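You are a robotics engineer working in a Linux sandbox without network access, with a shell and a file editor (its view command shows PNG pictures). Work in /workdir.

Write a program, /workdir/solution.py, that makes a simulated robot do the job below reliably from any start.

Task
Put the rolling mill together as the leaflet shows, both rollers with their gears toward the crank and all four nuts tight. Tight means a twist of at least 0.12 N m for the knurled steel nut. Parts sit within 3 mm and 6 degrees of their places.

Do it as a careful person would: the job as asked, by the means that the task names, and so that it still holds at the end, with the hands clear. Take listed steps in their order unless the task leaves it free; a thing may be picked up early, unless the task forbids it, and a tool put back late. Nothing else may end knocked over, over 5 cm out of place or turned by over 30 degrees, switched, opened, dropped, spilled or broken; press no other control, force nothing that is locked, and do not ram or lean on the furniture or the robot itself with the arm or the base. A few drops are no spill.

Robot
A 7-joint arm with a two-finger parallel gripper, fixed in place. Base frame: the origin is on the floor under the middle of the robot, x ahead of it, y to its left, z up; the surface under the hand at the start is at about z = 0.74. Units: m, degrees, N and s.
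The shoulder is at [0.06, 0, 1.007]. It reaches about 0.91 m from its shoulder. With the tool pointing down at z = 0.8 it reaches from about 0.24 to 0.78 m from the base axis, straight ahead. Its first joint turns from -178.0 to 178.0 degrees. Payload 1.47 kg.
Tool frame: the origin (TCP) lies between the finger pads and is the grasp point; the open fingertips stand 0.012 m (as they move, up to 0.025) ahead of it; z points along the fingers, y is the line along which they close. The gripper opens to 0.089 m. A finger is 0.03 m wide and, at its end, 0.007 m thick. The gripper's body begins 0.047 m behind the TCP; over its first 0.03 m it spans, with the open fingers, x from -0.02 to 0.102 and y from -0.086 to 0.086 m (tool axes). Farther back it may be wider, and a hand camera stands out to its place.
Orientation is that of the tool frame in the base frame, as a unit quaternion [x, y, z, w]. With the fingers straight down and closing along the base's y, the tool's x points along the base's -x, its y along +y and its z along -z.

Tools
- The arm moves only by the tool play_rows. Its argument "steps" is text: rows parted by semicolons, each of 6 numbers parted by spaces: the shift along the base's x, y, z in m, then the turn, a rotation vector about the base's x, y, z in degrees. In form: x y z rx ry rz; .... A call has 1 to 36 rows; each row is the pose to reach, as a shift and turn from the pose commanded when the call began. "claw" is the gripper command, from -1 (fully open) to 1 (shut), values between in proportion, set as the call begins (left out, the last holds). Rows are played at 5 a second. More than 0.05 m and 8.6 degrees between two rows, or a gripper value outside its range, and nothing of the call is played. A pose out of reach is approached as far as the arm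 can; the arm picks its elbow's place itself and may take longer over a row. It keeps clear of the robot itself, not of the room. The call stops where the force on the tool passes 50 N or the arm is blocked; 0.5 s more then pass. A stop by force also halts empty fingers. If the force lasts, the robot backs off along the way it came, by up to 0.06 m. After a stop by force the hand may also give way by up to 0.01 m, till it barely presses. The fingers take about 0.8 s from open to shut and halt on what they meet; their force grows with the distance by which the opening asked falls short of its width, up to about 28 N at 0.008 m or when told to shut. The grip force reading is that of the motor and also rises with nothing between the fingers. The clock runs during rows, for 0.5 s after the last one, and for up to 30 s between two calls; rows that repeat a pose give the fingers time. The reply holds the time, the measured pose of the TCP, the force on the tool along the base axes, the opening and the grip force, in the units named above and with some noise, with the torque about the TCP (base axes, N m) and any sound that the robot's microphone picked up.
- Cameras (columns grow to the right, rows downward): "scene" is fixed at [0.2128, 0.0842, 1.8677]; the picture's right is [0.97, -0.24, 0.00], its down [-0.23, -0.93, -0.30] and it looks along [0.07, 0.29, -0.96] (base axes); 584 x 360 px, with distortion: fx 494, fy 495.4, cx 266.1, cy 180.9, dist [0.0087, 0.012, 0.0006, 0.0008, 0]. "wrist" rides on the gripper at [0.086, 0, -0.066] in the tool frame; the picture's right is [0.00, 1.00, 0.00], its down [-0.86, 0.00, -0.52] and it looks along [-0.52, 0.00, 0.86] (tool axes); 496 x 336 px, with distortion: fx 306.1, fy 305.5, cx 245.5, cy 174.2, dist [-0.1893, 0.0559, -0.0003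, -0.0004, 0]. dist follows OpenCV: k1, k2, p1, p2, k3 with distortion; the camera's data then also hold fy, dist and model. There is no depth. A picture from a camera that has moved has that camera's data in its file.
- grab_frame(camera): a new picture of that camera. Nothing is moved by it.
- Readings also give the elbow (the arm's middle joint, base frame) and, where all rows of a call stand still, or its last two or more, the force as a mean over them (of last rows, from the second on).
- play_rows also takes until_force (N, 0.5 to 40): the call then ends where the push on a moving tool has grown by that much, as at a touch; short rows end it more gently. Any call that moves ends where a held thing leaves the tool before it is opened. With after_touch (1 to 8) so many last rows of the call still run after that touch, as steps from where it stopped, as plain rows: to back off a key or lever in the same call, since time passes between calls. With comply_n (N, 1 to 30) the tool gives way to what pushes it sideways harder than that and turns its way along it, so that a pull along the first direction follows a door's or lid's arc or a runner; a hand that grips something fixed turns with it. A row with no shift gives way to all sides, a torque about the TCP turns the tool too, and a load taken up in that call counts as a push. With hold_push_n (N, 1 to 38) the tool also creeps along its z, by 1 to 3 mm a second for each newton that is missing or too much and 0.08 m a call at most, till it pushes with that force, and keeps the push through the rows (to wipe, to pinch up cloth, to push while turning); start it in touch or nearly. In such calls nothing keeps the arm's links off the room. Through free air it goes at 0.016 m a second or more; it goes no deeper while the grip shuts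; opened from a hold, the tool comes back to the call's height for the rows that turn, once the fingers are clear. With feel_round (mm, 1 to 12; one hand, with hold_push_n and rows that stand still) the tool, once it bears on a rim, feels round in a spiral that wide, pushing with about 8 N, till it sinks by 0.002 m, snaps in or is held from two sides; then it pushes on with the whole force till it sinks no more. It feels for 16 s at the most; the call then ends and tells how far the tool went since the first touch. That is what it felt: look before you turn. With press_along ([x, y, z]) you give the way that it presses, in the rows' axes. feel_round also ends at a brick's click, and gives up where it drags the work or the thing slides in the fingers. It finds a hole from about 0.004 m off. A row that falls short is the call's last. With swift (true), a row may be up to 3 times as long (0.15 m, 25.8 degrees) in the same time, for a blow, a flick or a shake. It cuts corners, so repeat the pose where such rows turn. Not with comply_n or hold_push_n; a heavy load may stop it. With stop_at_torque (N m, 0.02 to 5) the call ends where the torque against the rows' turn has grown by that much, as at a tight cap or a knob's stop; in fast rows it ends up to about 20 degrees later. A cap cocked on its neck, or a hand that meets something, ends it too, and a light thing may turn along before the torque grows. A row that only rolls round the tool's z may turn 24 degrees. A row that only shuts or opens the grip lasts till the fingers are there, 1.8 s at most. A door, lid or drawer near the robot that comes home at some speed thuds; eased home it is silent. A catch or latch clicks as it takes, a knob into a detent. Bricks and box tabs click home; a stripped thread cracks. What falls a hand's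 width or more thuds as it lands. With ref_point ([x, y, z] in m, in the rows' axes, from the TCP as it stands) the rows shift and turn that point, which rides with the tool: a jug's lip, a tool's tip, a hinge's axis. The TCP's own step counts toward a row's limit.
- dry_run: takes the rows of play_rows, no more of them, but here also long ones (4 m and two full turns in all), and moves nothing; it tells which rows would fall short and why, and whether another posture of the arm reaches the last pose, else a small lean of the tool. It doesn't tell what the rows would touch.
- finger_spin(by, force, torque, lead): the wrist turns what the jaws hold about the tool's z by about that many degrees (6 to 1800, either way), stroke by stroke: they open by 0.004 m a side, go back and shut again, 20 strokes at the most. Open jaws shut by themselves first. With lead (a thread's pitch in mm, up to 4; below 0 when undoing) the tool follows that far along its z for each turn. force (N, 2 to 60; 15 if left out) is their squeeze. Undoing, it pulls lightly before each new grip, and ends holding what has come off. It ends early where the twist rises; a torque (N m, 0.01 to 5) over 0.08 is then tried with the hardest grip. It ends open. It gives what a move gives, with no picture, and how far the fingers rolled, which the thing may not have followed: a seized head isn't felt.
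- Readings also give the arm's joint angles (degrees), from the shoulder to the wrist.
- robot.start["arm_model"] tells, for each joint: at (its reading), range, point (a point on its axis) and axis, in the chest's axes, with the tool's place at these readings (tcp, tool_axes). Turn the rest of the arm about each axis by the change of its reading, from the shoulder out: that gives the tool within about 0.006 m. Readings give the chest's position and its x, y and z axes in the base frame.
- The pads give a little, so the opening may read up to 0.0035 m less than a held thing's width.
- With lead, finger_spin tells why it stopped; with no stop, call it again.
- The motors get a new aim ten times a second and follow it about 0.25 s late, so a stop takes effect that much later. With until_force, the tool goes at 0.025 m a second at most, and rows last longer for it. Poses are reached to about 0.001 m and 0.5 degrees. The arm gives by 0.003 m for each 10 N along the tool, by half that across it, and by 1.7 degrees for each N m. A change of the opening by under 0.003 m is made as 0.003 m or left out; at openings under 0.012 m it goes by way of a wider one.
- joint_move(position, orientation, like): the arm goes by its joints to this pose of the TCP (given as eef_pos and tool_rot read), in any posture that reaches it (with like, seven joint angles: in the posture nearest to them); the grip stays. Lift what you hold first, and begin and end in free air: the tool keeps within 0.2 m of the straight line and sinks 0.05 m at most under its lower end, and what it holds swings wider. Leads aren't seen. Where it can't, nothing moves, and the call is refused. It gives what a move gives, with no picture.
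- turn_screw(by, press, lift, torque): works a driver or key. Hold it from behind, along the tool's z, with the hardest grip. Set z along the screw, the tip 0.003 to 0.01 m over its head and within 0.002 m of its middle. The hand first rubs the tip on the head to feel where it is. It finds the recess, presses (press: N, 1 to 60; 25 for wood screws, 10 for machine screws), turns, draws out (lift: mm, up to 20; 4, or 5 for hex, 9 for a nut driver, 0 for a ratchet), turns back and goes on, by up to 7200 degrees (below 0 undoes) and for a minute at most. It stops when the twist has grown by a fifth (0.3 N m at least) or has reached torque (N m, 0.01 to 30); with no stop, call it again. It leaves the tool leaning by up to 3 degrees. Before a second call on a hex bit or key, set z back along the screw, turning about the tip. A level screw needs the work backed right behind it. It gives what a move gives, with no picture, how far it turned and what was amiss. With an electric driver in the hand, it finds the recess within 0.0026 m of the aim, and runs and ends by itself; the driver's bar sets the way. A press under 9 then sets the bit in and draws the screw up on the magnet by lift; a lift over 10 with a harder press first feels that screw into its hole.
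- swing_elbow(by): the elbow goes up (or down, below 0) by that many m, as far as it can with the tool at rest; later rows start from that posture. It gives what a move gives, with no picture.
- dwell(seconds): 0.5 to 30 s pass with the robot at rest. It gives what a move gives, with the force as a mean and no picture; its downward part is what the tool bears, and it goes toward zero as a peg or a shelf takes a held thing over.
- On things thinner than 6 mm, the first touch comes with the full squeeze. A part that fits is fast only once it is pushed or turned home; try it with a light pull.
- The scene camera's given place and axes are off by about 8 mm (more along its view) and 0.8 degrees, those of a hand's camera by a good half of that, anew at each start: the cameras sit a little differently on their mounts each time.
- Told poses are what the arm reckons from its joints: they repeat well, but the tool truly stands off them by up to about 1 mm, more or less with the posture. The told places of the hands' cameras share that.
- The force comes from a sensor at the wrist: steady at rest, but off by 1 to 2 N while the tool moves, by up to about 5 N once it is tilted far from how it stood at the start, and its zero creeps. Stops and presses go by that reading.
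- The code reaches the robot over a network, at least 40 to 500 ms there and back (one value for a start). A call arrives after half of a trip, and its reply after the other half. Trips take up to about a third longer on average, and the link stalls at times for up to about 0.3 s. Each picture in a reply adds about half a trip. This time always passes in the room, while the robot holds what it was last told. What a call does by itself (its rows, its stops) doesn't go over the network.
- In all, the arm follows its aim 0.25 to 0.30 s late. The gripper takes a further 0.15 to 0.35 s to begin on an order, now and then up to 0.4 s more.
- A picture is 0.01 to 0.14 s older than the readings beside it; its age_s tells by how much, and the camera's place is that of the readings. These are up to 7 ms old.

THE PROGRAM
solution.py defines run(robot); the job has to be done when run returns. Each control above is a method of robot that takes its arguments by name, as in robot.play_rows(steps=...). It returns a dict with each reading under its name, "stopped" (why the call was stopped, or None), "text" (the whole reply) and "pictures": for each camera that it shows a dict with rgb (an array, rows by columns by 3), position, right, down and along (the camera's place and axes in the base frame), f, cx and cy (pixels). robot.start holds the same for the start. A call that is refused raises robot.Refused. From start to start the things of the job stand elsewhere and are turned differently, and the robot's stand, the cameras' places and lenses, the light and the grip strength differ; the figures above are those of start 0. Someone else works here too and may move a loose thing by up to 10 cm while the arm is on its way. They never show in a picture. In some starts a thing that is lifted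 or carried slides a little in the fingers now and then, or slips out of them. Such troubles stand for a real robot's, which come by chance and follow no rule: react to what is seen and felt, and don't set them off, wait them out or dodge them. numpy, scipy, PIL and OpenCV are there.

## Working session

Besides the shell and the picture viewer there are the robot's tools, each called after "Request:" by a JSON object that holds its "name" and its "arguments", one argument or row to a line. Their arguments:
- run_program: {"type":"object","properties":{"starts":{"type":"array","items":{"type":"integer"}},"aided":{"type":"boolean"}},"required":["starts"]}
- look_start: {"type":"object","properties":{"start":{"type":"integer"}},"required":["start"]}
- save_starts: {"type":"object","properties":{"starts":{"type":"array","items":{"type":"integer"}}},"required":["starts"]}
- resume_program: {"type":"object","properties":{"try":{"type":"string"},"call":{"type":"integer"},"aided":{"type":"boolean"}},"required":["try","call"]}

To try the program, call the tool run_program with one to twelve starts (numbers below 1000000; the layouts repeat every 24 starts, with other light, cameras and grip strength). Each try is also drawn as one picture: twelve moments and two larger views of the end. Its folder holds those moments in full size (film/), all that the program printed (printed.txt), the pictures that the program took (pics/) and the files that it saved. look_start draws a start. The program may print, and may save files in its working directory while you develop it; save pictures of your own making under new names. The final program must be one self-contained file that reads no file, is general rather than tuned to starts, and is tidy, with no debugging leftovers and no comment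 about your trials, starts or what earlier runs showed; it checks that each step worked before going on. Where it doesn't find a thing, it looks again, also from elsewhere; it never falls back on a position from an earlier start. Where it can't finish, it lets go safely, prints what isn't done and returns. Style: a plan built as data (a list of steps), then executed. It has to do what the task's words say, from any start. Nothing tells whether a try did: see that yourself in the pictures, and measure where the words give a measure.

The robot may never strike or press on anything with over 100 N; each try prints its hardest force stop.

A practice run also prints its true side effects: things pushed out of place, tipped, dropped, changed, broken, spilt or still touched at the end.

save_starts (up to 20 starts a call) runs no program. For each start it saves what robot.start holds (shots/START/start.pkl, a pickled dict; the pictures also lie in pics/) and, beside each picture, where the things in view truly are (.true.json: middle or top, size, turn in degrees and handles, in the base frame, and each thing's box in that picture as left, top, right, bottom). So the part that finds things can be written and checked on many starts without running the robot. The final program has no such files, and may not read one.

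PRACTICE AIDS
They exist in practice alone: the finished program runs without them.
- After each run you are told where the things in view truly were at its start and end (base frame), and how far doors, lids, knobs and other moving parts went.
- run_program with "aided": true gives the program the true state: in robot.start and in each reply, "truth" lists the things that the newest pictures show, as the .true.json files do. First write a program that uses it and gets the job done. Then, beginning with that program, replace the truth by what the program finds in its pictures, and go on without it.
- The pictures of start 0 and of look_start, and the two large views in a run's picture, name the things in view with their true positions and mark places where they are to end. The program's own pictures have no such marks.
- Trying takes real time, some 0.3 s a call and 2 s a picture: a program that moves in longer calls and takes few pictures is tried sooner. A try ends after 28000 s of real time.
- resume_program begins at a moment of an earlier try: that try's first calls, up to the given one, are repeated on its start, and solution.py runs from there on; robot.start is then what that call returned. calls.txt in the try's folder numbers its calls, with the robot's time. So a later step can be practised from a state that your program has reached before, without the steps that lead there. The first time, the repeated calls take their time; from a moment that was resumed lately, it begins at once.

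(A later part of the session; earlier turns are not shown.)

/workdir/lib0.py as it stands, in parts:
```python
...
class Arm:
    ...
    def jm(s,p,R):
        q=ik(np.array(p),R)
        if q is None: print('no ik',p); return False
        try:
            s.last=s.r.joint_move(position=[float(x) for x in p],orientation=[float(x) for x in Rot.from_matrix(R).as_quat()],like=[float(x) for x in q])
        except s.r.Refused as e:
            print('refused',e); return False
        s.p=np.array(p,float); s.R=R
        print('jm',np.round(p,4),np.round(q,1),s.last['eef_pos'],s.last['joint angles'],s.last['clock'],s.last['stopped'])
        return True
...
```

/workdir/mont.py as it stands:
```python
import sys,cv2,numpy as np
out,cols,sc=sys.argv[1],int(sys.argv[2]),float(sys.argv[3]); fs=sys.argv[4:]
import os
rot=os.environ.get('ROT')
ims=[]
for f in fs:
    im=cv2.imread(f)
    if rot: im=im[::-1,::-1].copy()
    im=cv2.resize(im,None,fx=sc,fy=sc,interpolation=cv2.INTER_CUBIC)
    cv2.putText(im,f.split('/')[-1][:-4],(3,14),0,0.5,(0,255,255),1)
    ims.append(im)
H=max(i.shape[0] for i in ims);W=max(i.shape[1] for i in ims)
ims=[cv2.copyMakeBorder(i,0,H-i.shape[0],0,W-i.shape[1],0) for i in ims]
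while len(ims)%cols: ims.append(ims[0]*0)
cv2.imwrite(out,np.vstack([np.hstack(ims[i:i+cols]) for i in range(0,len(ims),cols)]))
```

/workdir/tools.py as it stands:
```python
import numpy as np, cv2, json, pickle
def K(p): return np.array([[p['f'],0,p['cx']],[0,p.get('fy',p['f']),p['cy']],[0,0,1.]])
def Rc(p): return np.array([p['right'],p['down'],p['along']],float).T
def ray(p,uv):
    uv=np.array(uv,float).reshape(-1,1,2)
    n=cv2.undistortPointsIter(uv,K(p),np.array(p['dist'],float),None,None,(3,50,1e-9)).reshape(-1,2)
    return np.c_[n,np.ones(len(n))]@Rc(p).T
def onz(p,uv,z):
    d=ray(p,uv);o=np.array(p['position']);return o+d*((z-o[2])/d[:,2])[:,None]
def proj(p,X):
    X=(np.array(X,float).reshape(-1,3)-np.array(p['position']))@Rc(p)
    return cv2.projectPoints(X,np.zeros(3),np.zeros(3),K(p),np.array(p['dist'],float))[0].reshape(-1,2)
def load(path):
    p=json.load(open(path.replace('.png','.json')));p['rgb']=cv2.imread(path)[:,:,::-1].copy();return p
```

Request:
{"name": "run_program", "arguments": {
  "starts": [3]
}}

```text
start 3: the program ran to its end; ended at 157 s after 132 calls; force stops 0; side effects: none; picture: runs/005_start3/film.png
truly, at the start (base frame, m): tall bronze bearing middle [0.536, 0.261, 0.753], turned -119.0 degrees; low brass bearing middle [0.509, 0.149, 0.748], turned 79.0 degrees; dark bearing cap middle [0.603, 0.145, 0.749], turned -147.0 degrees; tall bronze bearing middle [0.433, 0.286, 0.753], turned -143.0 degrees; low brass bearing middle [0.365, 0.21, 0.748], turned -175.0 degrees; dark bearing cap middle [0.407, 0.116, 0.749], turned -96.0 degrees; steel roller middle [0.51, -0.375, 0.765], turned -2.0 degrees; steel roller middle [0.584, -0.375, 0.765], turned -2.0 degrees; red spring middle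 [0.653, 0.057, 0.75], turned 1.0 degrees; red spring middle [0.428, 0.168, 0.75], turned 14.0 degrees; red spring middle [0.545, 0.012, 0.75], turned -118.0 degrees; red spring middle [0.539, 0.094, 0.75], turned 38.0 degrees; green top bridge middle [0.404, -0.003, 0.752], turned -64.0 degrees; small brass gear middle [0.417, -0.355, 0.752], turned -143.0 degrees; small brass gear middle [0.464, -0.22, 0.752], turned 23.0 degrees; large gear with handle middle [0.342, -0.187, 0.766], turned -126.0 degrees
truly, at the end (base frame, m): tall bronze bearing middle [0.536, 0.261, 0.753], turned -119.0 degrees; low brass bearing middle [0.509, 0.149, 0.748], turned 79.0 degrees; dark bearing cap middle [0.603, 0.145, 0.749], turned -147.0 degrees; tall bronze bearing middle [0.433, 0.286, 0.753], turned -143.0 degrees; low brass bearing middle [0.365, 0.21, 0.748], turned -175.0 degrees; dark bearing cap middle [0.407, 0.116, 0.749], turned -96.0 degrees; steel roller middle [0.51, -0.375, 0.765], turned -2.0 degrees; steel roller middle [0.584, -0.375, 0.765], turned -2.0 degrees; red spring middle [0.428, 0.168, 0.75], turned 14.0 degrees; red spring middle [0.545, 0.012, 0.75], turned -118.0 degrees; red spring middle [0.539, 0.094, 0.75], turned 38.0 degrees; green top bridge middle [0.404, -0.003, 0.752], turned -64.0 degrees; small brass gear middle [0.417, -0.355, 0.752], turned -143.0 degrees; small brass gear middle [0.464, -0.22, 0.752], turned 23.0 degrees; large gear with handle middle [0.342, -0.187, 0.766], turned -126.0 degrees; knurled steel nut middle [0.455, -0.169, 0.75], turned 14.0 degrees
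0.42 0.   1.1 ] [  0.  -22.5   0.  117.2   0.   85.3 -90. ] [0.4199, -0.0004, 1.1006] [2.8, -22.4, -2.3, 117.0, -0.7, 85.5, -89.2] 5.6 None
jm [ 0.52   -0.0343  0.9623] [ -4.3  -1.2   0.  119.1  -0.   62.1 -94.3] [0.5202, -0.0344, 0.9619] [-2.4, -1.0, -1.9, 118.9, 0.1, 62.3, -94.3] 7.1 None
jm [ 0.5004 -0.0424  0.9623] [  -5.5   -4.7    0.   123.     0.    61.7 -140.5] [0.5001, -0.0427, 0.9625] [-2.0, -4.7, -3.5, 123.0, -0.1, 61.9, -140.5] 10.1 None
jm [ 0.5396 -0.0424  0.9623] [ -5.1   2.6   0.  114.7  -0.   62.7 -50.1] [0.5398, -0.0425, 0.9623] [-2.6, 2.5, -2.6, 114.8, 0.3, 62.6, -50.4] 13.9 None
jm [ 0.5477 -0.062   0.9623] [ -7.2   4.5   0.  112.4  -0.   63.1  -7.2] [0.5477, -0.0619, 0.9623] [-2.7, 4.5, -4.7, 112.5, 0.4, 63.0, -7.3] 16.8 None
jm [ 0.4808 -0.062   0.9591] [ -8.8 -25.2   0.  155.1  13.4  19.8 -20.1] [0.4812, -0.062, 0.9592] [-6.9, -25.0, -2.1, 154.9, 11.3, 20.0, -18.7] 19.8 None
jm [ 0.5396 -0.0816  0.9623] [ -9.7   3.5   0.  113.6   0.   62.9  35.3] [0.5396, -0.0816, 0.9619] [-10.6, 3.6, 1.0, 113.6, -0.1, 62.9, 35.6] 22.9 None
jm [ 0.52   -0.0897  0.9623] [-11.    0.2   0.  117.5  -0.   62.3  79. ] [0.5199, -0.0899, 0.9623] [-10.4, 0.1, -0.6, 117.6, -0.1, 62.1, 79.0] 25.8 None
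jm [ 0.5004 -0.0816  0.9623] [-10.5  -3.7   0.  121.9  -0.   61.8 124.5] [0.5001, -0.0811, 0.9624] [-10.6, -3.8, 0.1, 122.0, -0.1, 61.8, 124.8] 28.8 None
jm [ 0.52   -0.1311  1.0308] [-1.590e+01 -1.000e-01  0.000e+00  1.065e+02 -0.000e+00  7.360e+01
  7.410e+01] [0.5199, -0.1314, 1.0313] [-12.4, -0.3, -3.6, 106.7, 0.2, 73.4, 73.6] 31.8 None
jm [ 0.52   -0.0227  0.9391] [ 10.7   3.9   0.  120.1 -33.5  66.5 117.3] [0.5196, -0.0222, 0.9391] [2.2, 3.9, 8.7, 120.0, -33.8, 66.8, 117.6] 34.7 None
jm [ 0.52   -0.1013  0.9391] [ -25.4   11.2    0.   109.8   28.7   75.4 -126.8] [0.5199, -0.1014, 0.9391] [-26.6, 11.1, 1.3, 109.9, 28.4, 75.1, -126.7] 41.9 None
jm [ 0.52   -0.018   0.9371] [  4.3   0.8   0.  121.7 -17.4  59.7 -76.6] [0.5197, -0.0181, 0.9368] [-6.4, 0.9, 10.6, 121.6, -17.4, 60.0, -76.5] 45.0 None
jm [0.42 0.   1.05] [  0.  -23.2   0.  126.    0.   77.2 -90. ] [0.4199, 0.0, 1.0504] [0.7, -23.3, -0.5, 126.0, -0.3, 77.2, -89.8] 47.5 None
jm [ 0.4 -0.3  1. ] [-41.4  -4.2   0.  116.2  -0.   68.   48.6] [0.3998, -0.3008, 1.0] [-37.9, -4.1, -3.5, 116.0, -0.3, 68.2, 48.7] 102.2 None
jm [0.55 0.05 1.  ] [  2.1 -16.9   0.  149.4 -30.2   3.   31.7] [0.55, 0.0506, 1.0001] [2.5, -17.0, -0.2, 149.3, -30.1, 3.3, 31.4] 133.7 None
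-1 0.0887
-0.5 0.0668
0 0.0439
0.5 0.022
1 0.0
```

```bash
cd /workdir; F=($(ls runs/005_start3/pics/*wrist.png)); echo ${#F[@]}; ls runs/005_start3; python3 mont.py v/m.png 4 1 ${F[@]:1:12}; python3 mont.py v/m2.png 4 1 ${F[@]:25:9} ${F[@]:38:5};  python3 mont.py v/m3.png 2 2 ${F[@]:34:4}
```

```text
43
calls.txt
film
film.png
log.pkl
pics
printed.txt
solution.py
```

View /workdir/v/m.png

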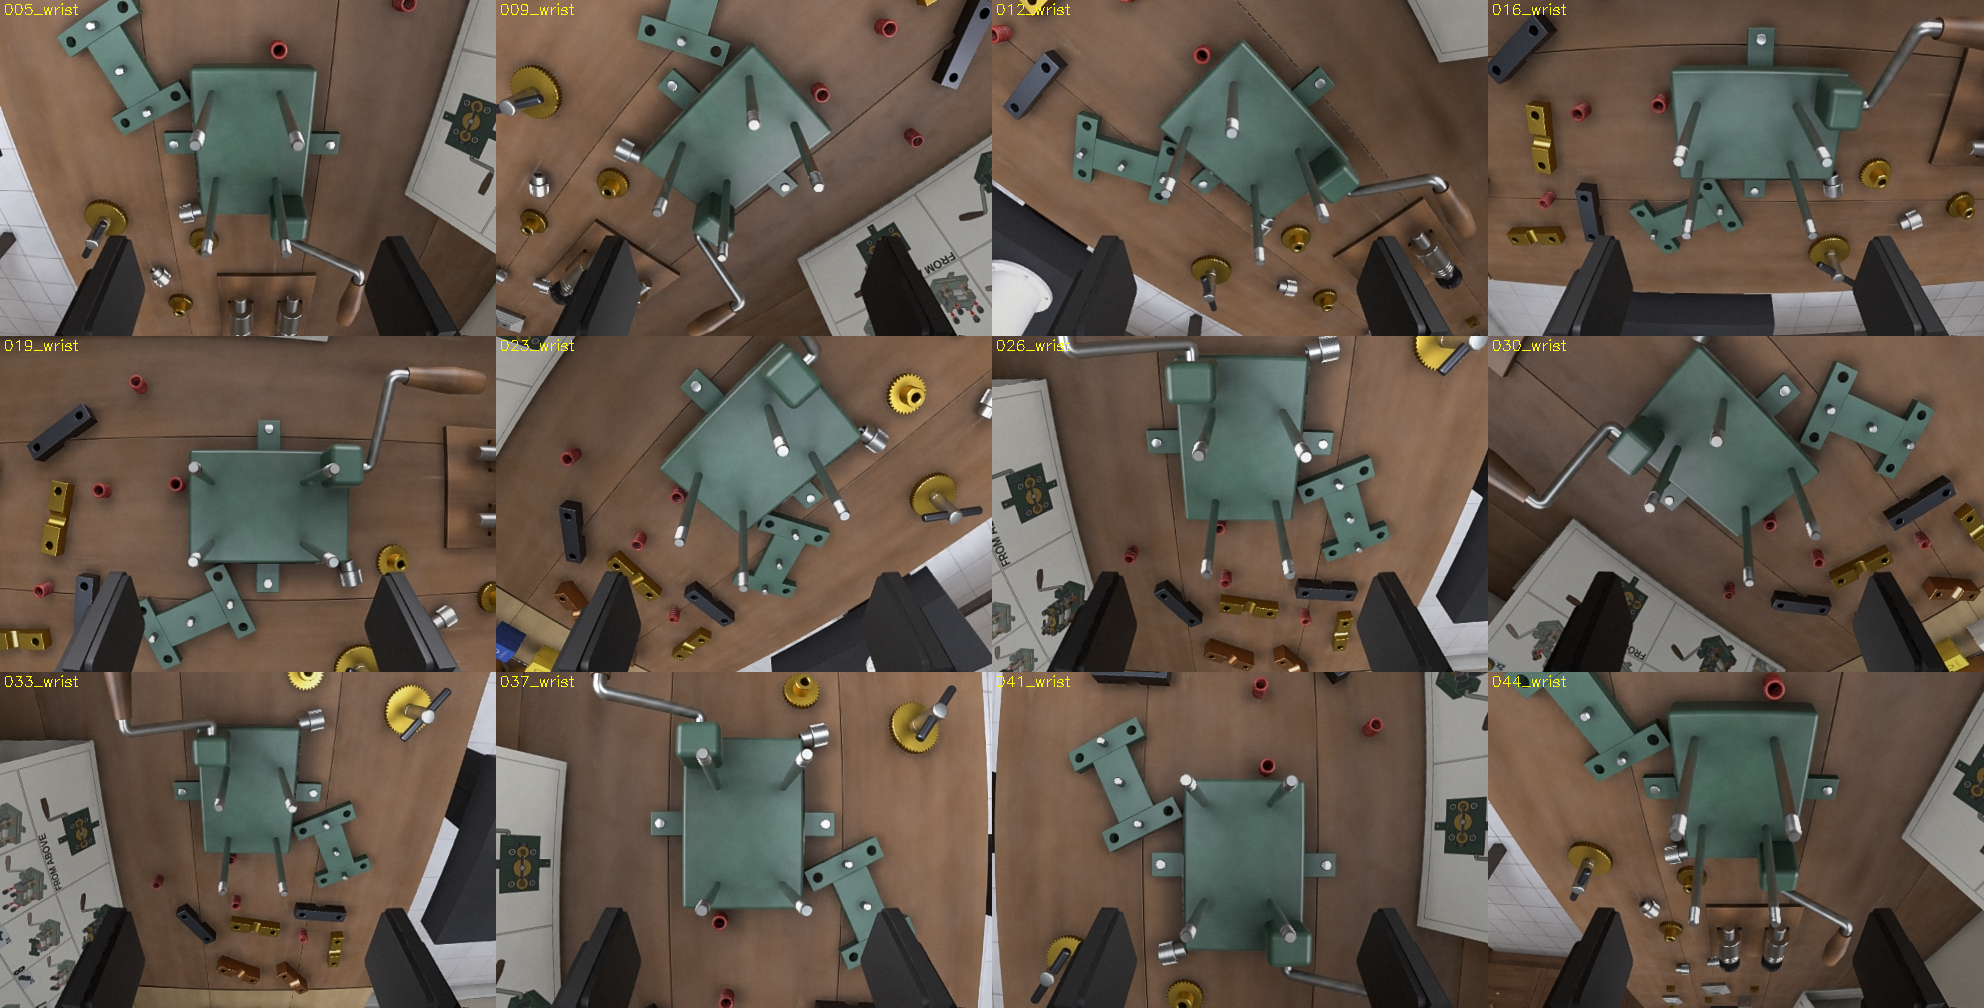

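View /workdir/v/m2.png

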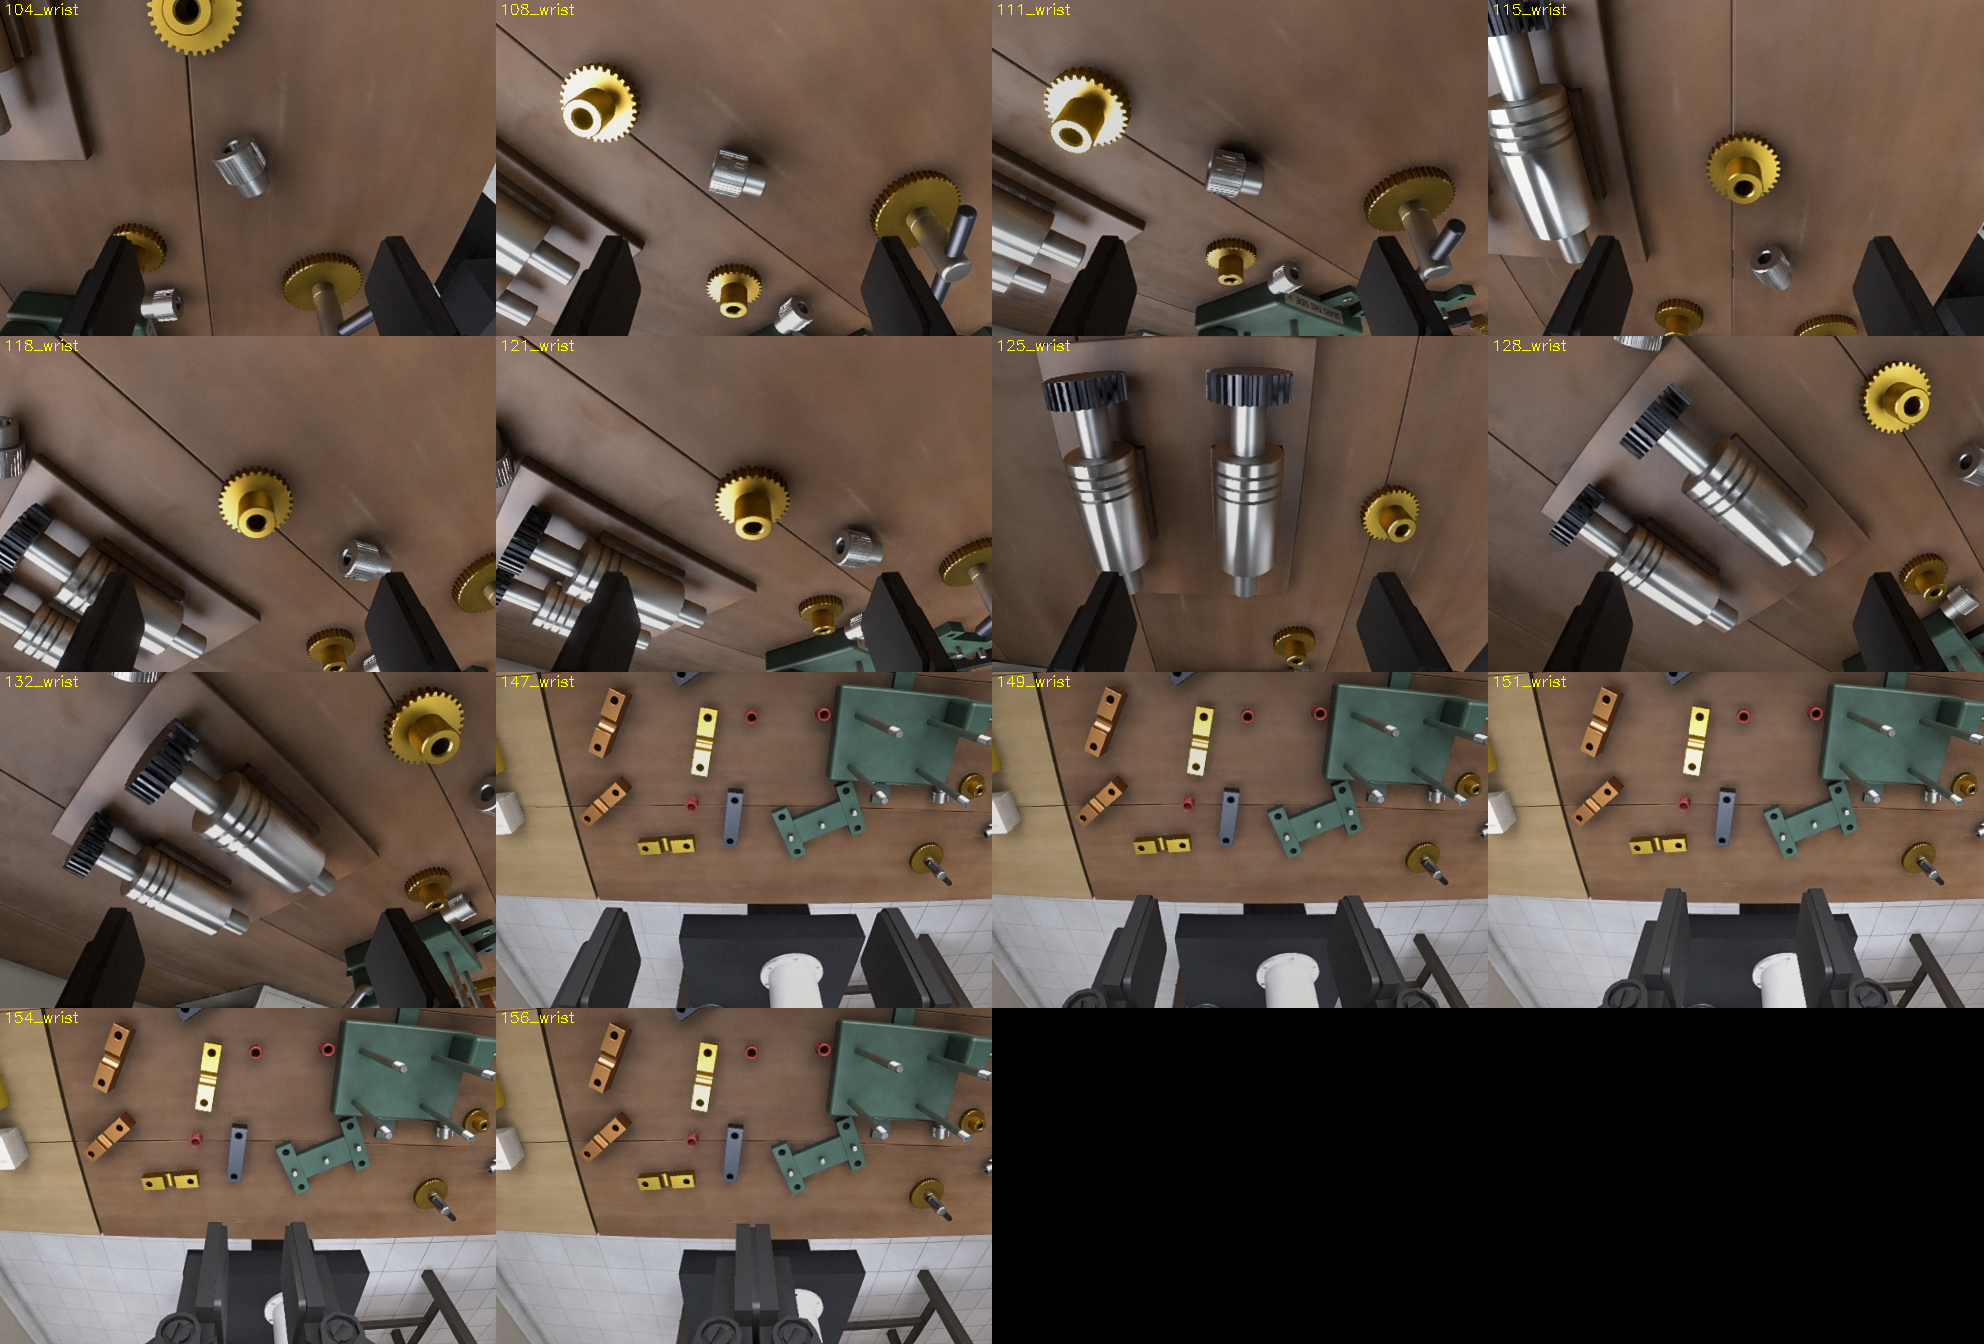

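View /workdir/v/m3.png

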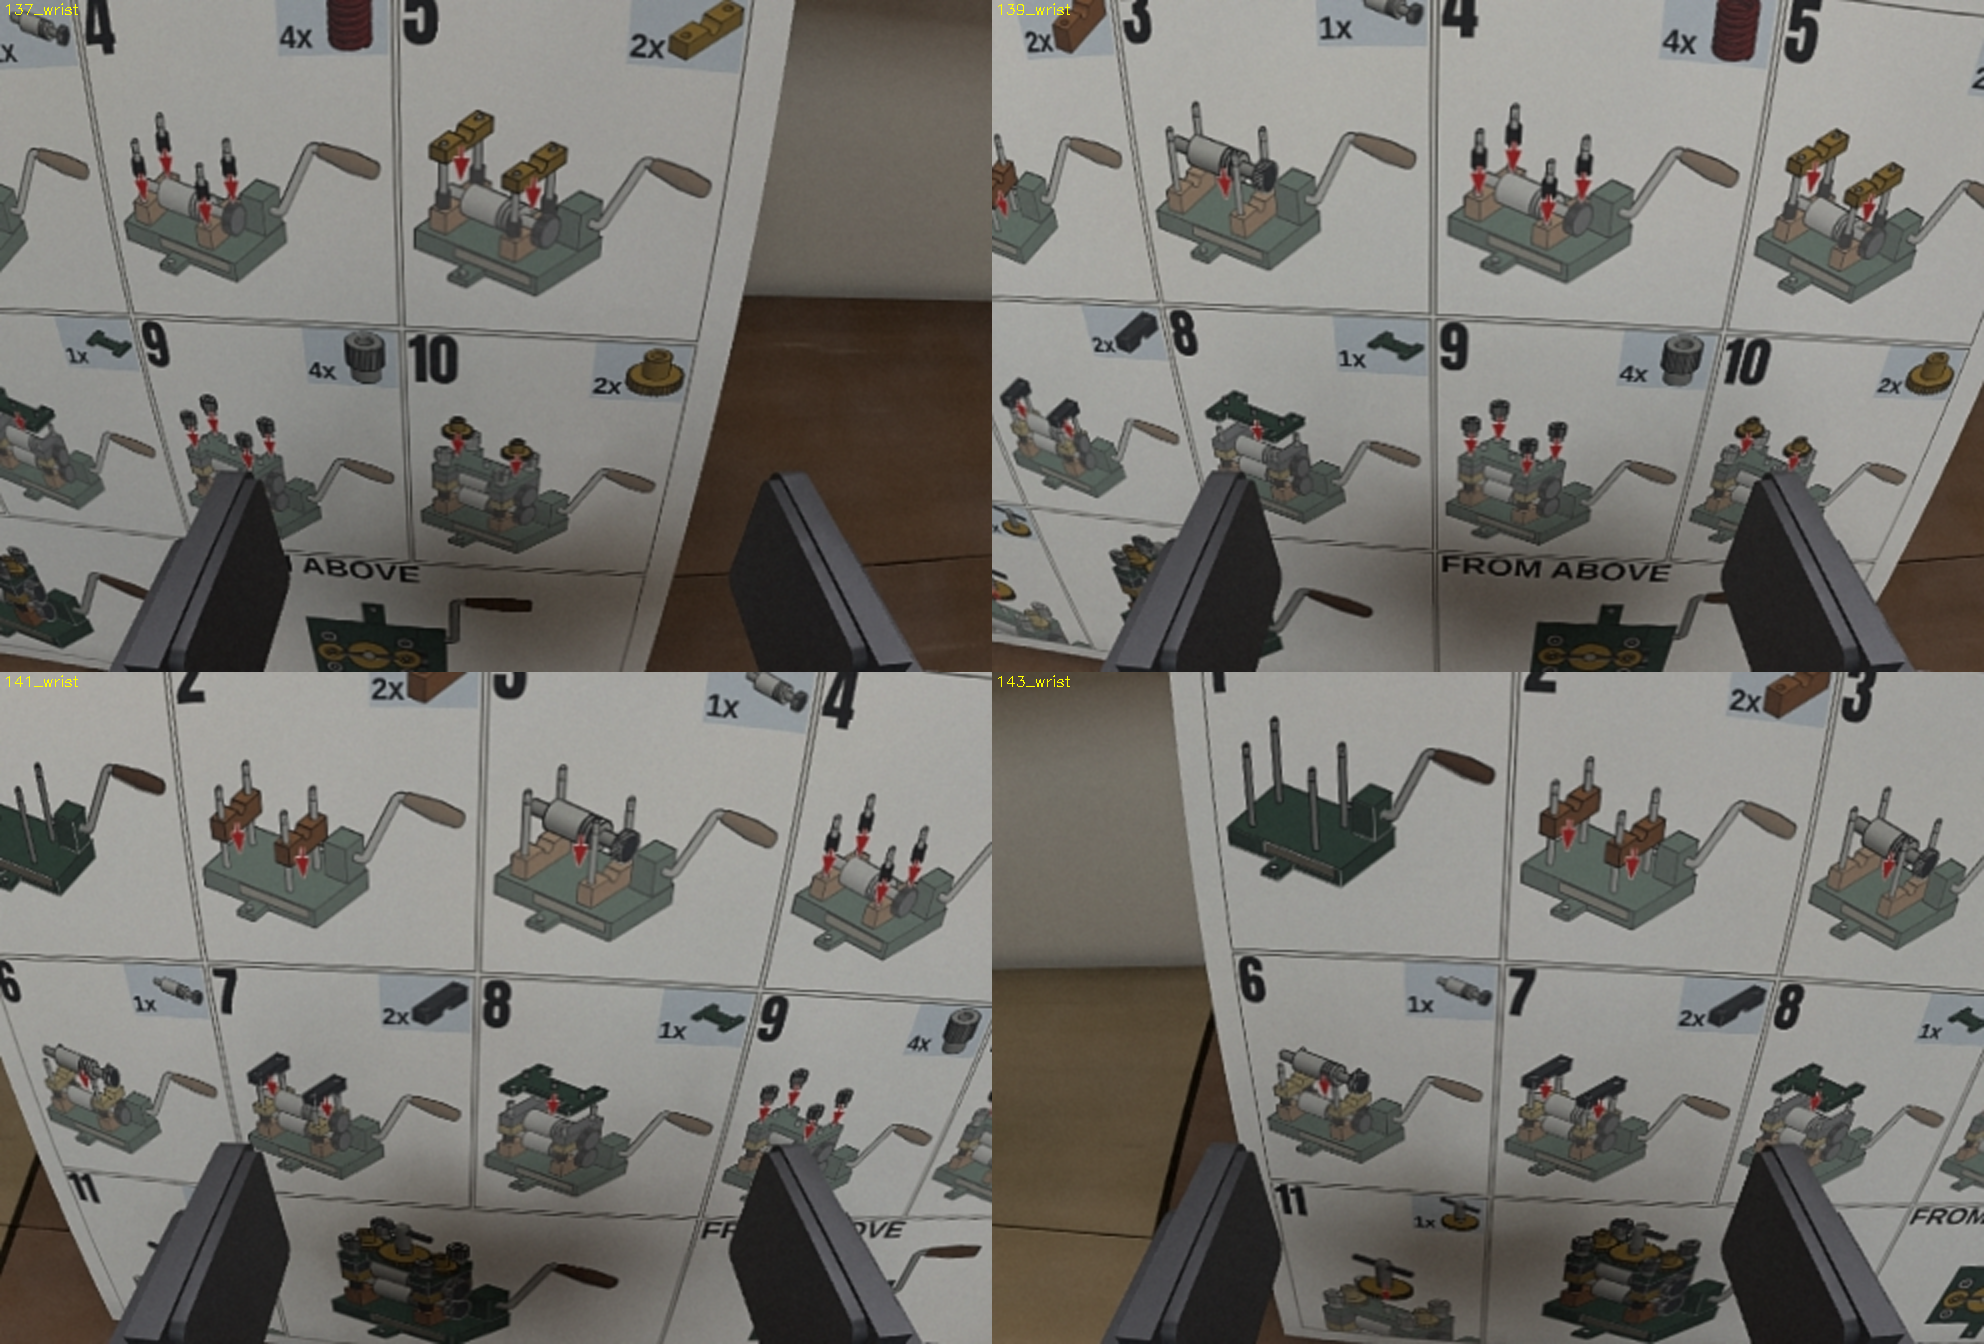

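```bash
cd /workdir
cat > vis.py <<'E'
import numpy as np, cv2
from scipy.spatial.transform import Rotation as Rot

def pose(xyz=(0,0,0), R=None):
    T=np.eye(4); T[:3,3]=xyz
    if R is not None: T[:3,:3]=R
    return T
def rz(a): return Rot.from_euler('z',a,degrees=True).as_matrix()
def ry(a): return Rot.from_euler('y',a,degrees=True).as_matrix()
def rx(a): return Rot.from_euler('x',a,degrees=True).as_matrix()
def twist(v): return pose(v[:3],Rot.from_rotvec(v[3:]).as_matrix())
def apply(T,X): return X@T[:3,:3].T+T[:3,3]
inv=np.linalg.inv

class Box:
    def __init__(s,lo,hi,edges=1.0):
        s.lo=np.array(lo,float)/1000; s.hi=np.array(hi,float)/1000; s.edges=edges
    def contour(s,eye,step):
        P=[];D=[]
        for a in range(3):
            b,c=(a+1)%3,(a+2)%3
            n=max(1,int((s.hi[a]-s.lo[a])/step))
            t=s.lo[a]+(np.arange(n)+.5)/n*(s.hi[a]-s.lo[a])
            for u in (s.lo[b],s.hi[b]):
                for v in (s.lo[c],s.hi[c]):
                    p=np.empty((n,3));p[:,a]=t;p[:,b]=u;p[:,c]=v
                    P.append(p);D.append(np.tile(np.eye(3)[a],(n,1)))
        return np.vstack(P),np.vstack(D)
    def span(s,o,d):
        d=np.where(np.abs(d)<1e-12,1e-12,d)
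        a=(s.lo+5e-5-o)/d;b=(s.hi-5e-5-o)/d
        return np.minimum(a,b).max(1),np.maximum(a,b).min(1)
class Cyl:
    def __init__(s,c,r,h0,h1,axis=2,edges=1.0):
        s.a=axis;s.bc=[i for i in range(3) if i!=axis];s.c=np.array(c,float)/1000;s.r=r/1000;s.h=(h0/1000,h1/1000);s.edges=edges
    def at(s,ang,h):
        p=np.empty((len(ang),3));p[:,s.a]=h;p[:,s.bc]=s.c+s.r*np.c_[np.cos(ang),np.sin(ang)];return p
    def contour(s,eye,step):
        n=max(12,int(2*np.pi*s.r/step));ang=np.arange(n)*2*np.pi/n
        d=np.zeros((n,3));d[:,s.bc]=np.c_[-np.sin(ang),np.cos(ang)]
        if s.h[0]==s.h[1]: return s.at(ang,s.h[0]),d
        P=[s.at(ang,h) for h in s.h];D=[d,d]
        e=eye[s.bc]-s.c;L=np.linalg.norm(e)
        if L>s.r:
            m=max(1,int((s.h[1]-s.h[0])/step));h=s.h[0]+(np.arange(m)+.5)/m*(s.h[1]-s.h[0])
            for k in (-1,1):
                P.append(s.at(np.full(m,np.arctan2(e[1],e[0])+k*np.arccos(s.r/L)),h));D.append(np.tile(np.eye(3)[s.a],(m,1)))
        return np.vstack(P),np.vstack(D)
    def span(s,o,d):
        da=np.where(np.abs(d[:,s.a])<1e-12,1e-12,d[:,s.a])
        a=(s.h[0]+5e-5-o[s.a])/da;b=(s.h[1]-5e-5-o[s.a])/da
        e=o[s.bc]-s.c;q=d[:,s.bc];A=(q*q).sum(1)+1e-18;B=q@e;disc=B*B-A*(e@e-(s.r-5e-5)**2)
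        w=np.sqrt(np.maximum(disc,0))
        lo=np.maximum(np.minimum(a,b),(-B-w)/A);hi=np.minimum(np.maximum(a,b),(-B+w)/A)
        return lo,np.where((disc>0)&(s.h[1]>s.h[0]),hi,-np.inf)

class View:
    def __init__(s,p):
        s.rgb=np.asarray(p['rgb']); R=np.array([p['right'],p['down'],p['along']],float).T
        u,_,vt=np.linalg.svd(R); s.told=pose(p['position'],u@vt); s.T=s.told.copy()
        s.f=np.array([p['f'],p.get('fy',p['f'])]);s.c=np.array([p['cx'],p['cy']]);s.k=np.array(p.get('dist',[0]*5),float)
        s.img=cv2.GaussianBlur(s.rgb.astype(np.float32),(0,0),0.6)
    def pix(s,Xc):
        z=np.maximum(Xc[:,2],1e-3);x=Xc[:,0]/z;y=Xc[:,1]/z;r=np.minimum(x*x+y*y,2.0);k1,k2,p1,p2,k3=s.k
        g=1+r*(k1+r*(k2+r*k3))
        return np.c_[x*g+2*p1*x*y+p2*(r+2*x*x),y*g+p1*(r+2*y*y)+2*p2*x*y]*s.f+s.c
    def project(s,X): return s.pix(apply(inv(s.T),np.atleast_2d(X)))
    def sample(s,uv):
        sh=uv.shape[:-1]; uv=uv.reshape(len(uv),-1,2).astype(np.float32)
        return cv2.remap(s.img,uv,None,cv2.INTER_CUBIC,borderMode=cv2.BORDER_REPLICATE).reshape(*sh,3)
    def inside(s,uv,m=3):
        h,w=s.rgb.shape[:2];return (uv[:,0]>m)&(uv[:,0]<w-1-m)&(uv[:,1]>m)&(uv[:,1]<h-1-m)
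def hidden(solids,eye,P):
    d=P-eye;h=np.zeros(len(P),bool);lim=1-3e-4/np.linalg.norm(d,axis=1)
    for s in solids:
        a,b=s.span(eye,d);h|=(a<b)&(a<lim)&(b>0)
    return h
def outline(solids,T,view,others=(),px=3):
    C=inv(view.T)@T;eye=inv(C)[:3,3];step=px*np.linalg.norm(eye)/view.f[0]
    c=[(*s.contour(eye,step),s.edges,i) for i,s in enumerate(solids) if s.edges]
    P=np.vstack([x[0] for x in c]);D=np.vstack([x[1] for x in c]);W=np.concatenate([np.full(len(x[0]),x[2]) for x in c]);I=np.concatenate([np.full(len(x[0]),x[3]) for x in c])
    uv=view.pix(apply(C,P));ok=view.inside(uv)&~hidden(solids,eye,P)
    for so,To in others:
        ok&=~hidden(so,apply(inv(To),view.T[:3,3]),apply(inv(To)@T,P))
    t=view.pix(apply(C,P+D*1e-4))-uv;t/=np.linalg.norm(t,axis=1,keepdims=True)+1e-12
    return P[ok],uv[ok],np.c_[-t[:,1],t[:,0]][ok],W[ok],I[ok],ok
def seek(view,uv,n,reach):
    s=np.arange(-reach-1,reach+1.01,0.5);t=np.c_[n[:,1],-n[:,0]]
    c=sum(view.sample((uv+k*t)[:,None]+n[:,None]*s[:,None]) for k in (-1,0,1))/3
    c=np.log(np.maximum(c,0)+40)
    g=np.linalg.norm(c[:,2:]-c[:,:-2],axis=2);s=s[1:-1]
    m=g[:,1:-1];peak=(m>=g[:,:-2])&(m>g[:,2:])
    sc=np.where(peak,np.sqrt(m)*np.exp(-.5*(s[1:-1]/reach)**2*2),0)
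    i=sc.argmax(1)+1;r=np.arange(len(uv));a,b,c=g[r,i-1],g[r,i],g[r,i+1]
    off=s[i]+0.25*(a-c)/np.minimum(a-2*b+c,-1e-9)
    w=np.where(sc.max(1)>0,np.clip((b-0.02)/0.1,0,1),0)
    return np.where(w>0,off,0),w
def draw(view,items,sc=3,roi=None,gam=0.8):
    im=cv2.resize((255*(view.rgb[:,:,::-1]/255.)**gam).astype(np.uint8),None,fx=sc,fy=sc,interpolation=cv2.INTER_CUBIC)
    for so,T in items:
        uv=outline(so,T,view,px=2)[1]
        for p in (uv+.5)*sc-.5: cv2.circle(im,(int(round(p[0])),int(round(p[1]))),1 if sc>3 else 0,(255,0,255),-1)
    if roi is not None:
        x,y,w,h=[int(v*sc) for v in roi]; im=cv2.getRectSubPix(im,(w,h),(x,y))
    return im
E
cat > m1.py <<'E'
from vis import *
import pickle
from scipy.optimize import least_squares
log=pickle.load(open('runs/005_start3/log.pkl','rb'))
V=[View(l['pic']) for l in log]
def mill(p):
    s=[Box([-p['L'],-p['W'],0],[p['L'],p['W'],p['H']]),Box([-p['tw'],-p['tl'],0],[p['tw'],p['tl'],p['th']])]
    for k in (-1,1):
        s.append(Cyl([0,k*p['by']],p['br'],p['th'],p['bh']))
        for j in (-1,1): s.append(Cyl([j*p['px'],k*p['py']],p['pr'],p['H'],p['ph']))
    s.append(Box([p['gx0'],p['gy0'],p['H']],[p['gx1'],p['gy1'],p['gh']]))
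    return s
P=dict(L=78,W=55,H=20,tw=11,tl=88,th=6,by=79,br=5,bh=9,px=46,py=30,pr=4,ph=120,gx0=52,gx1=82,gy0=22,gy1=55,gh=60)
T=pose([.52,-.062,.74],rz(-92))
if __name__=='__main__':
    cv2.imwrite('v/m.png',np.vstack([np.hstack([draw(V[i],[(mill(P),T)],2) for i in r]) for r in [(0,4),(6,11)]]))
E
python3 m1.py
```

```text
(no output)
```

View /workdir/v/m.png

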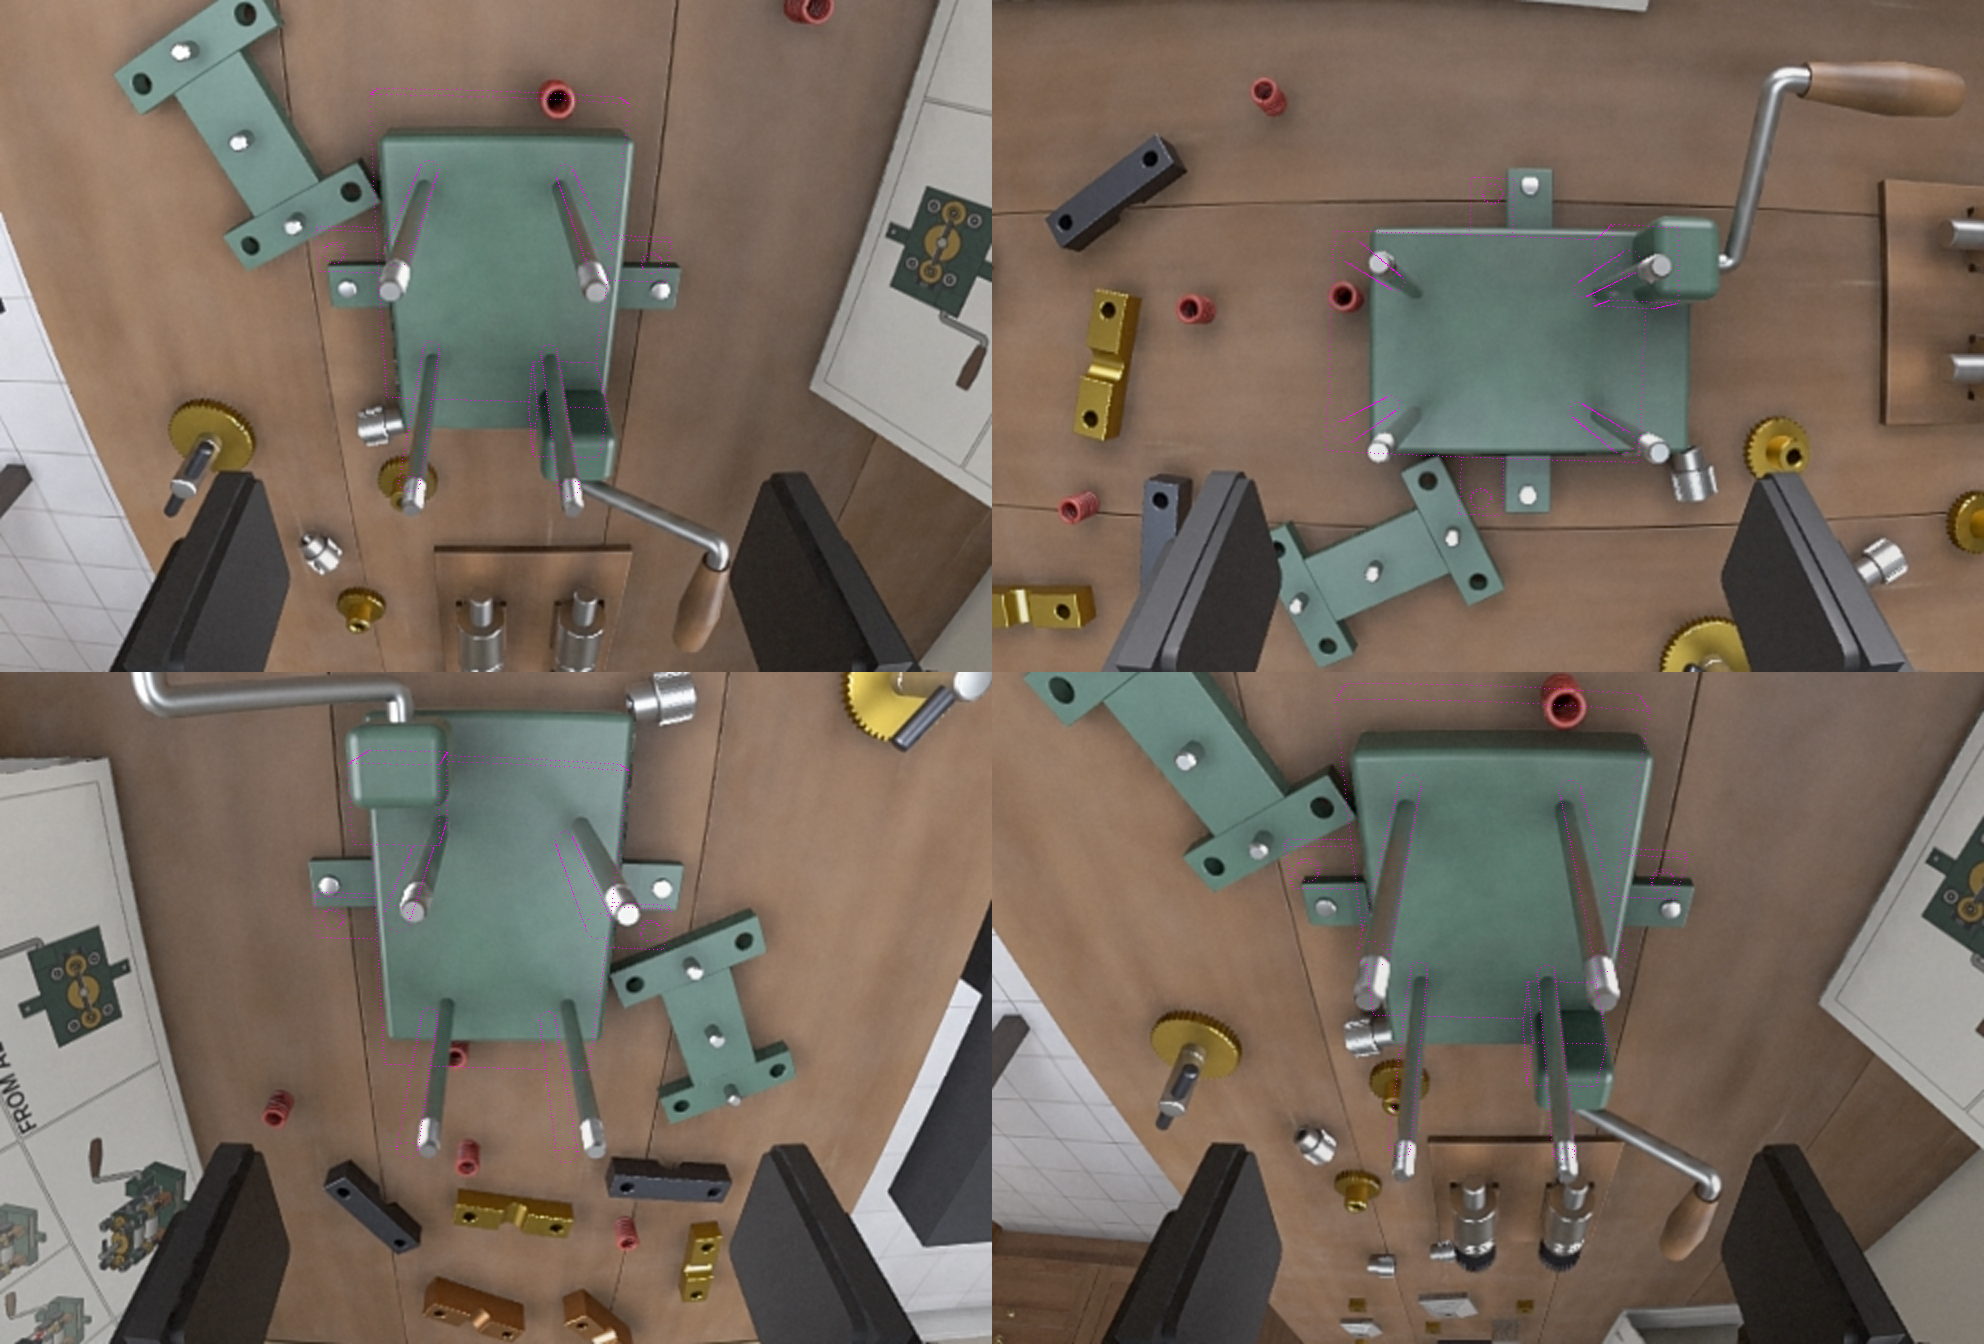

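```bash
cd /workdir; cat > shape.py <<'E'
from vis import *
def allpts(solids,T,view,eye,step):
    return np.vstack([s.contour(eye,step)[0] for s in solids if s.edges])
def fitshape(make,P,free,T,V,cal,docal=False,reaches=(6,4,3,2,2,1.5,1.5),dof=(0,1,2,5),others=(),verbose=True):
    P=dict(P)
    for reach in reaches:
        rows=[];res=[];ws=[];vi=[]
        for k,v in enumerate(V):
            v.T=v.told@cal
            so=make(P); X,uv,n,W,I,ok=outline(so,T,v,others)
            if len(X)<5: continue
            off,w=seek(v,uv,n,reach)
            C=inv(v.T)@T;eye=inv(C)[:3,3];step=3*np.linalg.norm(eye)/v.f[0]
            J=[]
            for d in dof:
                e=np.zeros(6);e[d]=1e-6;J.append(((v.pix(apply(C@twist(e),X))-uv)*n).sum(1)/1e-3)
            for f in free:
                Q=dict(P);Q[f]+=1e-5;X2=allpts(make(Q),T,v,eye,step)
                J.append(((v.pix(apply(C,X2[ok]))-uv)*n).sum(1)/1e-5 if len(X2)==len(ok) else np.zeros(len(X)))
            if docal:
                for d in range(6):
                    e=np.zeros(6);e[d]=1e-6;J.append(((v.pix(apply(inv(twist(e))@C,X))-uv)*n).sum(1)/1e-3)
            rows.append(np.array(J).T);res.append(off);ws.append(w*W);vi.append(np.full(len(off),k))
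        J=np.vstack(rows);r=np.concatenate(res);w0=np.concatenate(ws);x=np.zeros(J.shape[1]);vi=np.concatenate(vi)
        for it in range(8):
            e=r-J@x;w=w0/(1+(e/(reach*0.25))**2)**1.5
            x=np.linalg.solve(J.T@(J*w[:,None])+np.eye(len(x))*1e-2,J.T@(w*r))
        e=np.zeros(6);e[list(dof)]=x[:len(dof)]*1e-3;T=T@twist(e)
        for i,f in enumerate(free):P[f]+=x[len(dof)+i]
        if docal: cal=cal@twist(x[-6:]*1e-3)
    e=r-J@x
    for v in V:v.T=v.told@cal
    if verbose:
        print({k:round(float(P[k]),2) for k in free});print('pose',np.round(T[:3,3],4),np.round(Rot.from_matrix(T[:3,:3]).as_euler('xyz',degrees=True),2),'med res',np.round([np.median(np.abs(e[(vi==k)&(w0>.3)])) for k in np.unique(vi)],2))
        if docal: print('cal',np.round(cal[:3,3]*1000,2),np.round(Rot.from_matrix(cal[:3,:3]).as_rotvec(degrees=True),3))
    return P,T,cal
E
cat > m1.py <<'E'
from shape import *
import pickle
from scipy.optimize import least_squares
log=pickle.load(open('runs/005_start3/log.pkl','rb'))
V=[View(l['pic']) for l in log]
obs={0:dict(a=(393,288),b=(597,289),c=(413,506),d=(572,505),bn=(347,289),bf=(659,290),el=(718,550),he=(688,648),fa=(425,183),fb=(562,184),fc=(432,355),fd=(549,356)),
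4:dict(b=(1381,263),d=(1659,266),a=(1380,452),c=(1655,451),bf=(1529,185),bn=(1528,495),ro=(1727,262),el=(1783,80),he=(1962,92)),
6:dict(d=(414,909),c=(628,913),b=(430,1146),a=(595,1146),bf=(329,886),bn=(662,888),ro=(398,698),el=(150,697),fb=(447,1001),fa=(568,1002),fc=(580,822)),
11:dict(a=(1367,996),b=(1606,995),c=(1404,1170),d=(1568,1172),bn=(1326,908),bf=(1671,909),el=(1712,1188),he=(1670,1253),fa=(1405,803),fb=(1565,804))}
offs={0:(0,0),4:(992,0),6:(0,672),11:(992,672)}
names=sorted({k for o in obs.values() for k in o})
def f(x):
    r=[x[:3]/0.004*.3,x[3:6]/.008*.3]
    for i,o in obs.items():
        V[i].T=V[i].told@twist(x[:6])
        for k,uv in o.items():
            j=names.index(k);r.append(V[i].project(x[6+3*j:9+3*j])[0]-((np.array(uv)-offs[i])/2-.25))
    return np.concatenate(r)
s=least_squares(f,np.r_[np.zeros(6),np.tile([.52,-.06,.8],len(names))]);print(s.x[:6],np.abs(s.fun).mean())
X=dict(zip(names,s.x[6:].reshape(-1,3)));c=sum(X[k] for k in 'abcd')/4;u=X['c']+X['d']-X['a']-X['b'];T=pose([c[0],c[1],.74],rz(np.degrees(np.arctan2(u[1],u[0]))));print(T)
for k in names:print(k,np.round(apply(inv(T),X[k])*1000,1))
pickle.dump((T,twist(s.x[:6])),open('m1.pkl','wb'))
E
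python3 m1.py
```

```text
[-0.00604554 -0.00216025 -0.00060579 -0.01163023  0.00959443 -0.00927953] 0.3294083740189301
[[ 0.00763274  0.99997087  0.          0.51620313]
 [-0.99997087  0.00763274 -0.         -0.06866713]
 [-0.          0.          1.          0.74      ]
 [ 0.          0.          0.          1.        ]]
a [-45.  -30.3 125.9]
b [-45.   30.3 125.6]
bf [11.9 85.8  8.8]
bn [ 12.3 -74.3   8.9]
c [ 44.8 -30.2 125.6]
d [ 45.3  30.2 125.4]
el [104.6 108.5 101.6]
fa [-45.6 -31.   20.1]
fb [-45.5  30.2  20.2]
fc [ 45.4 -31.   18.7]
fd [ 236.4   64.2 -283.8]
he [185.3 109.2 102.8]
ro [98.4 41.7 53.9]
```

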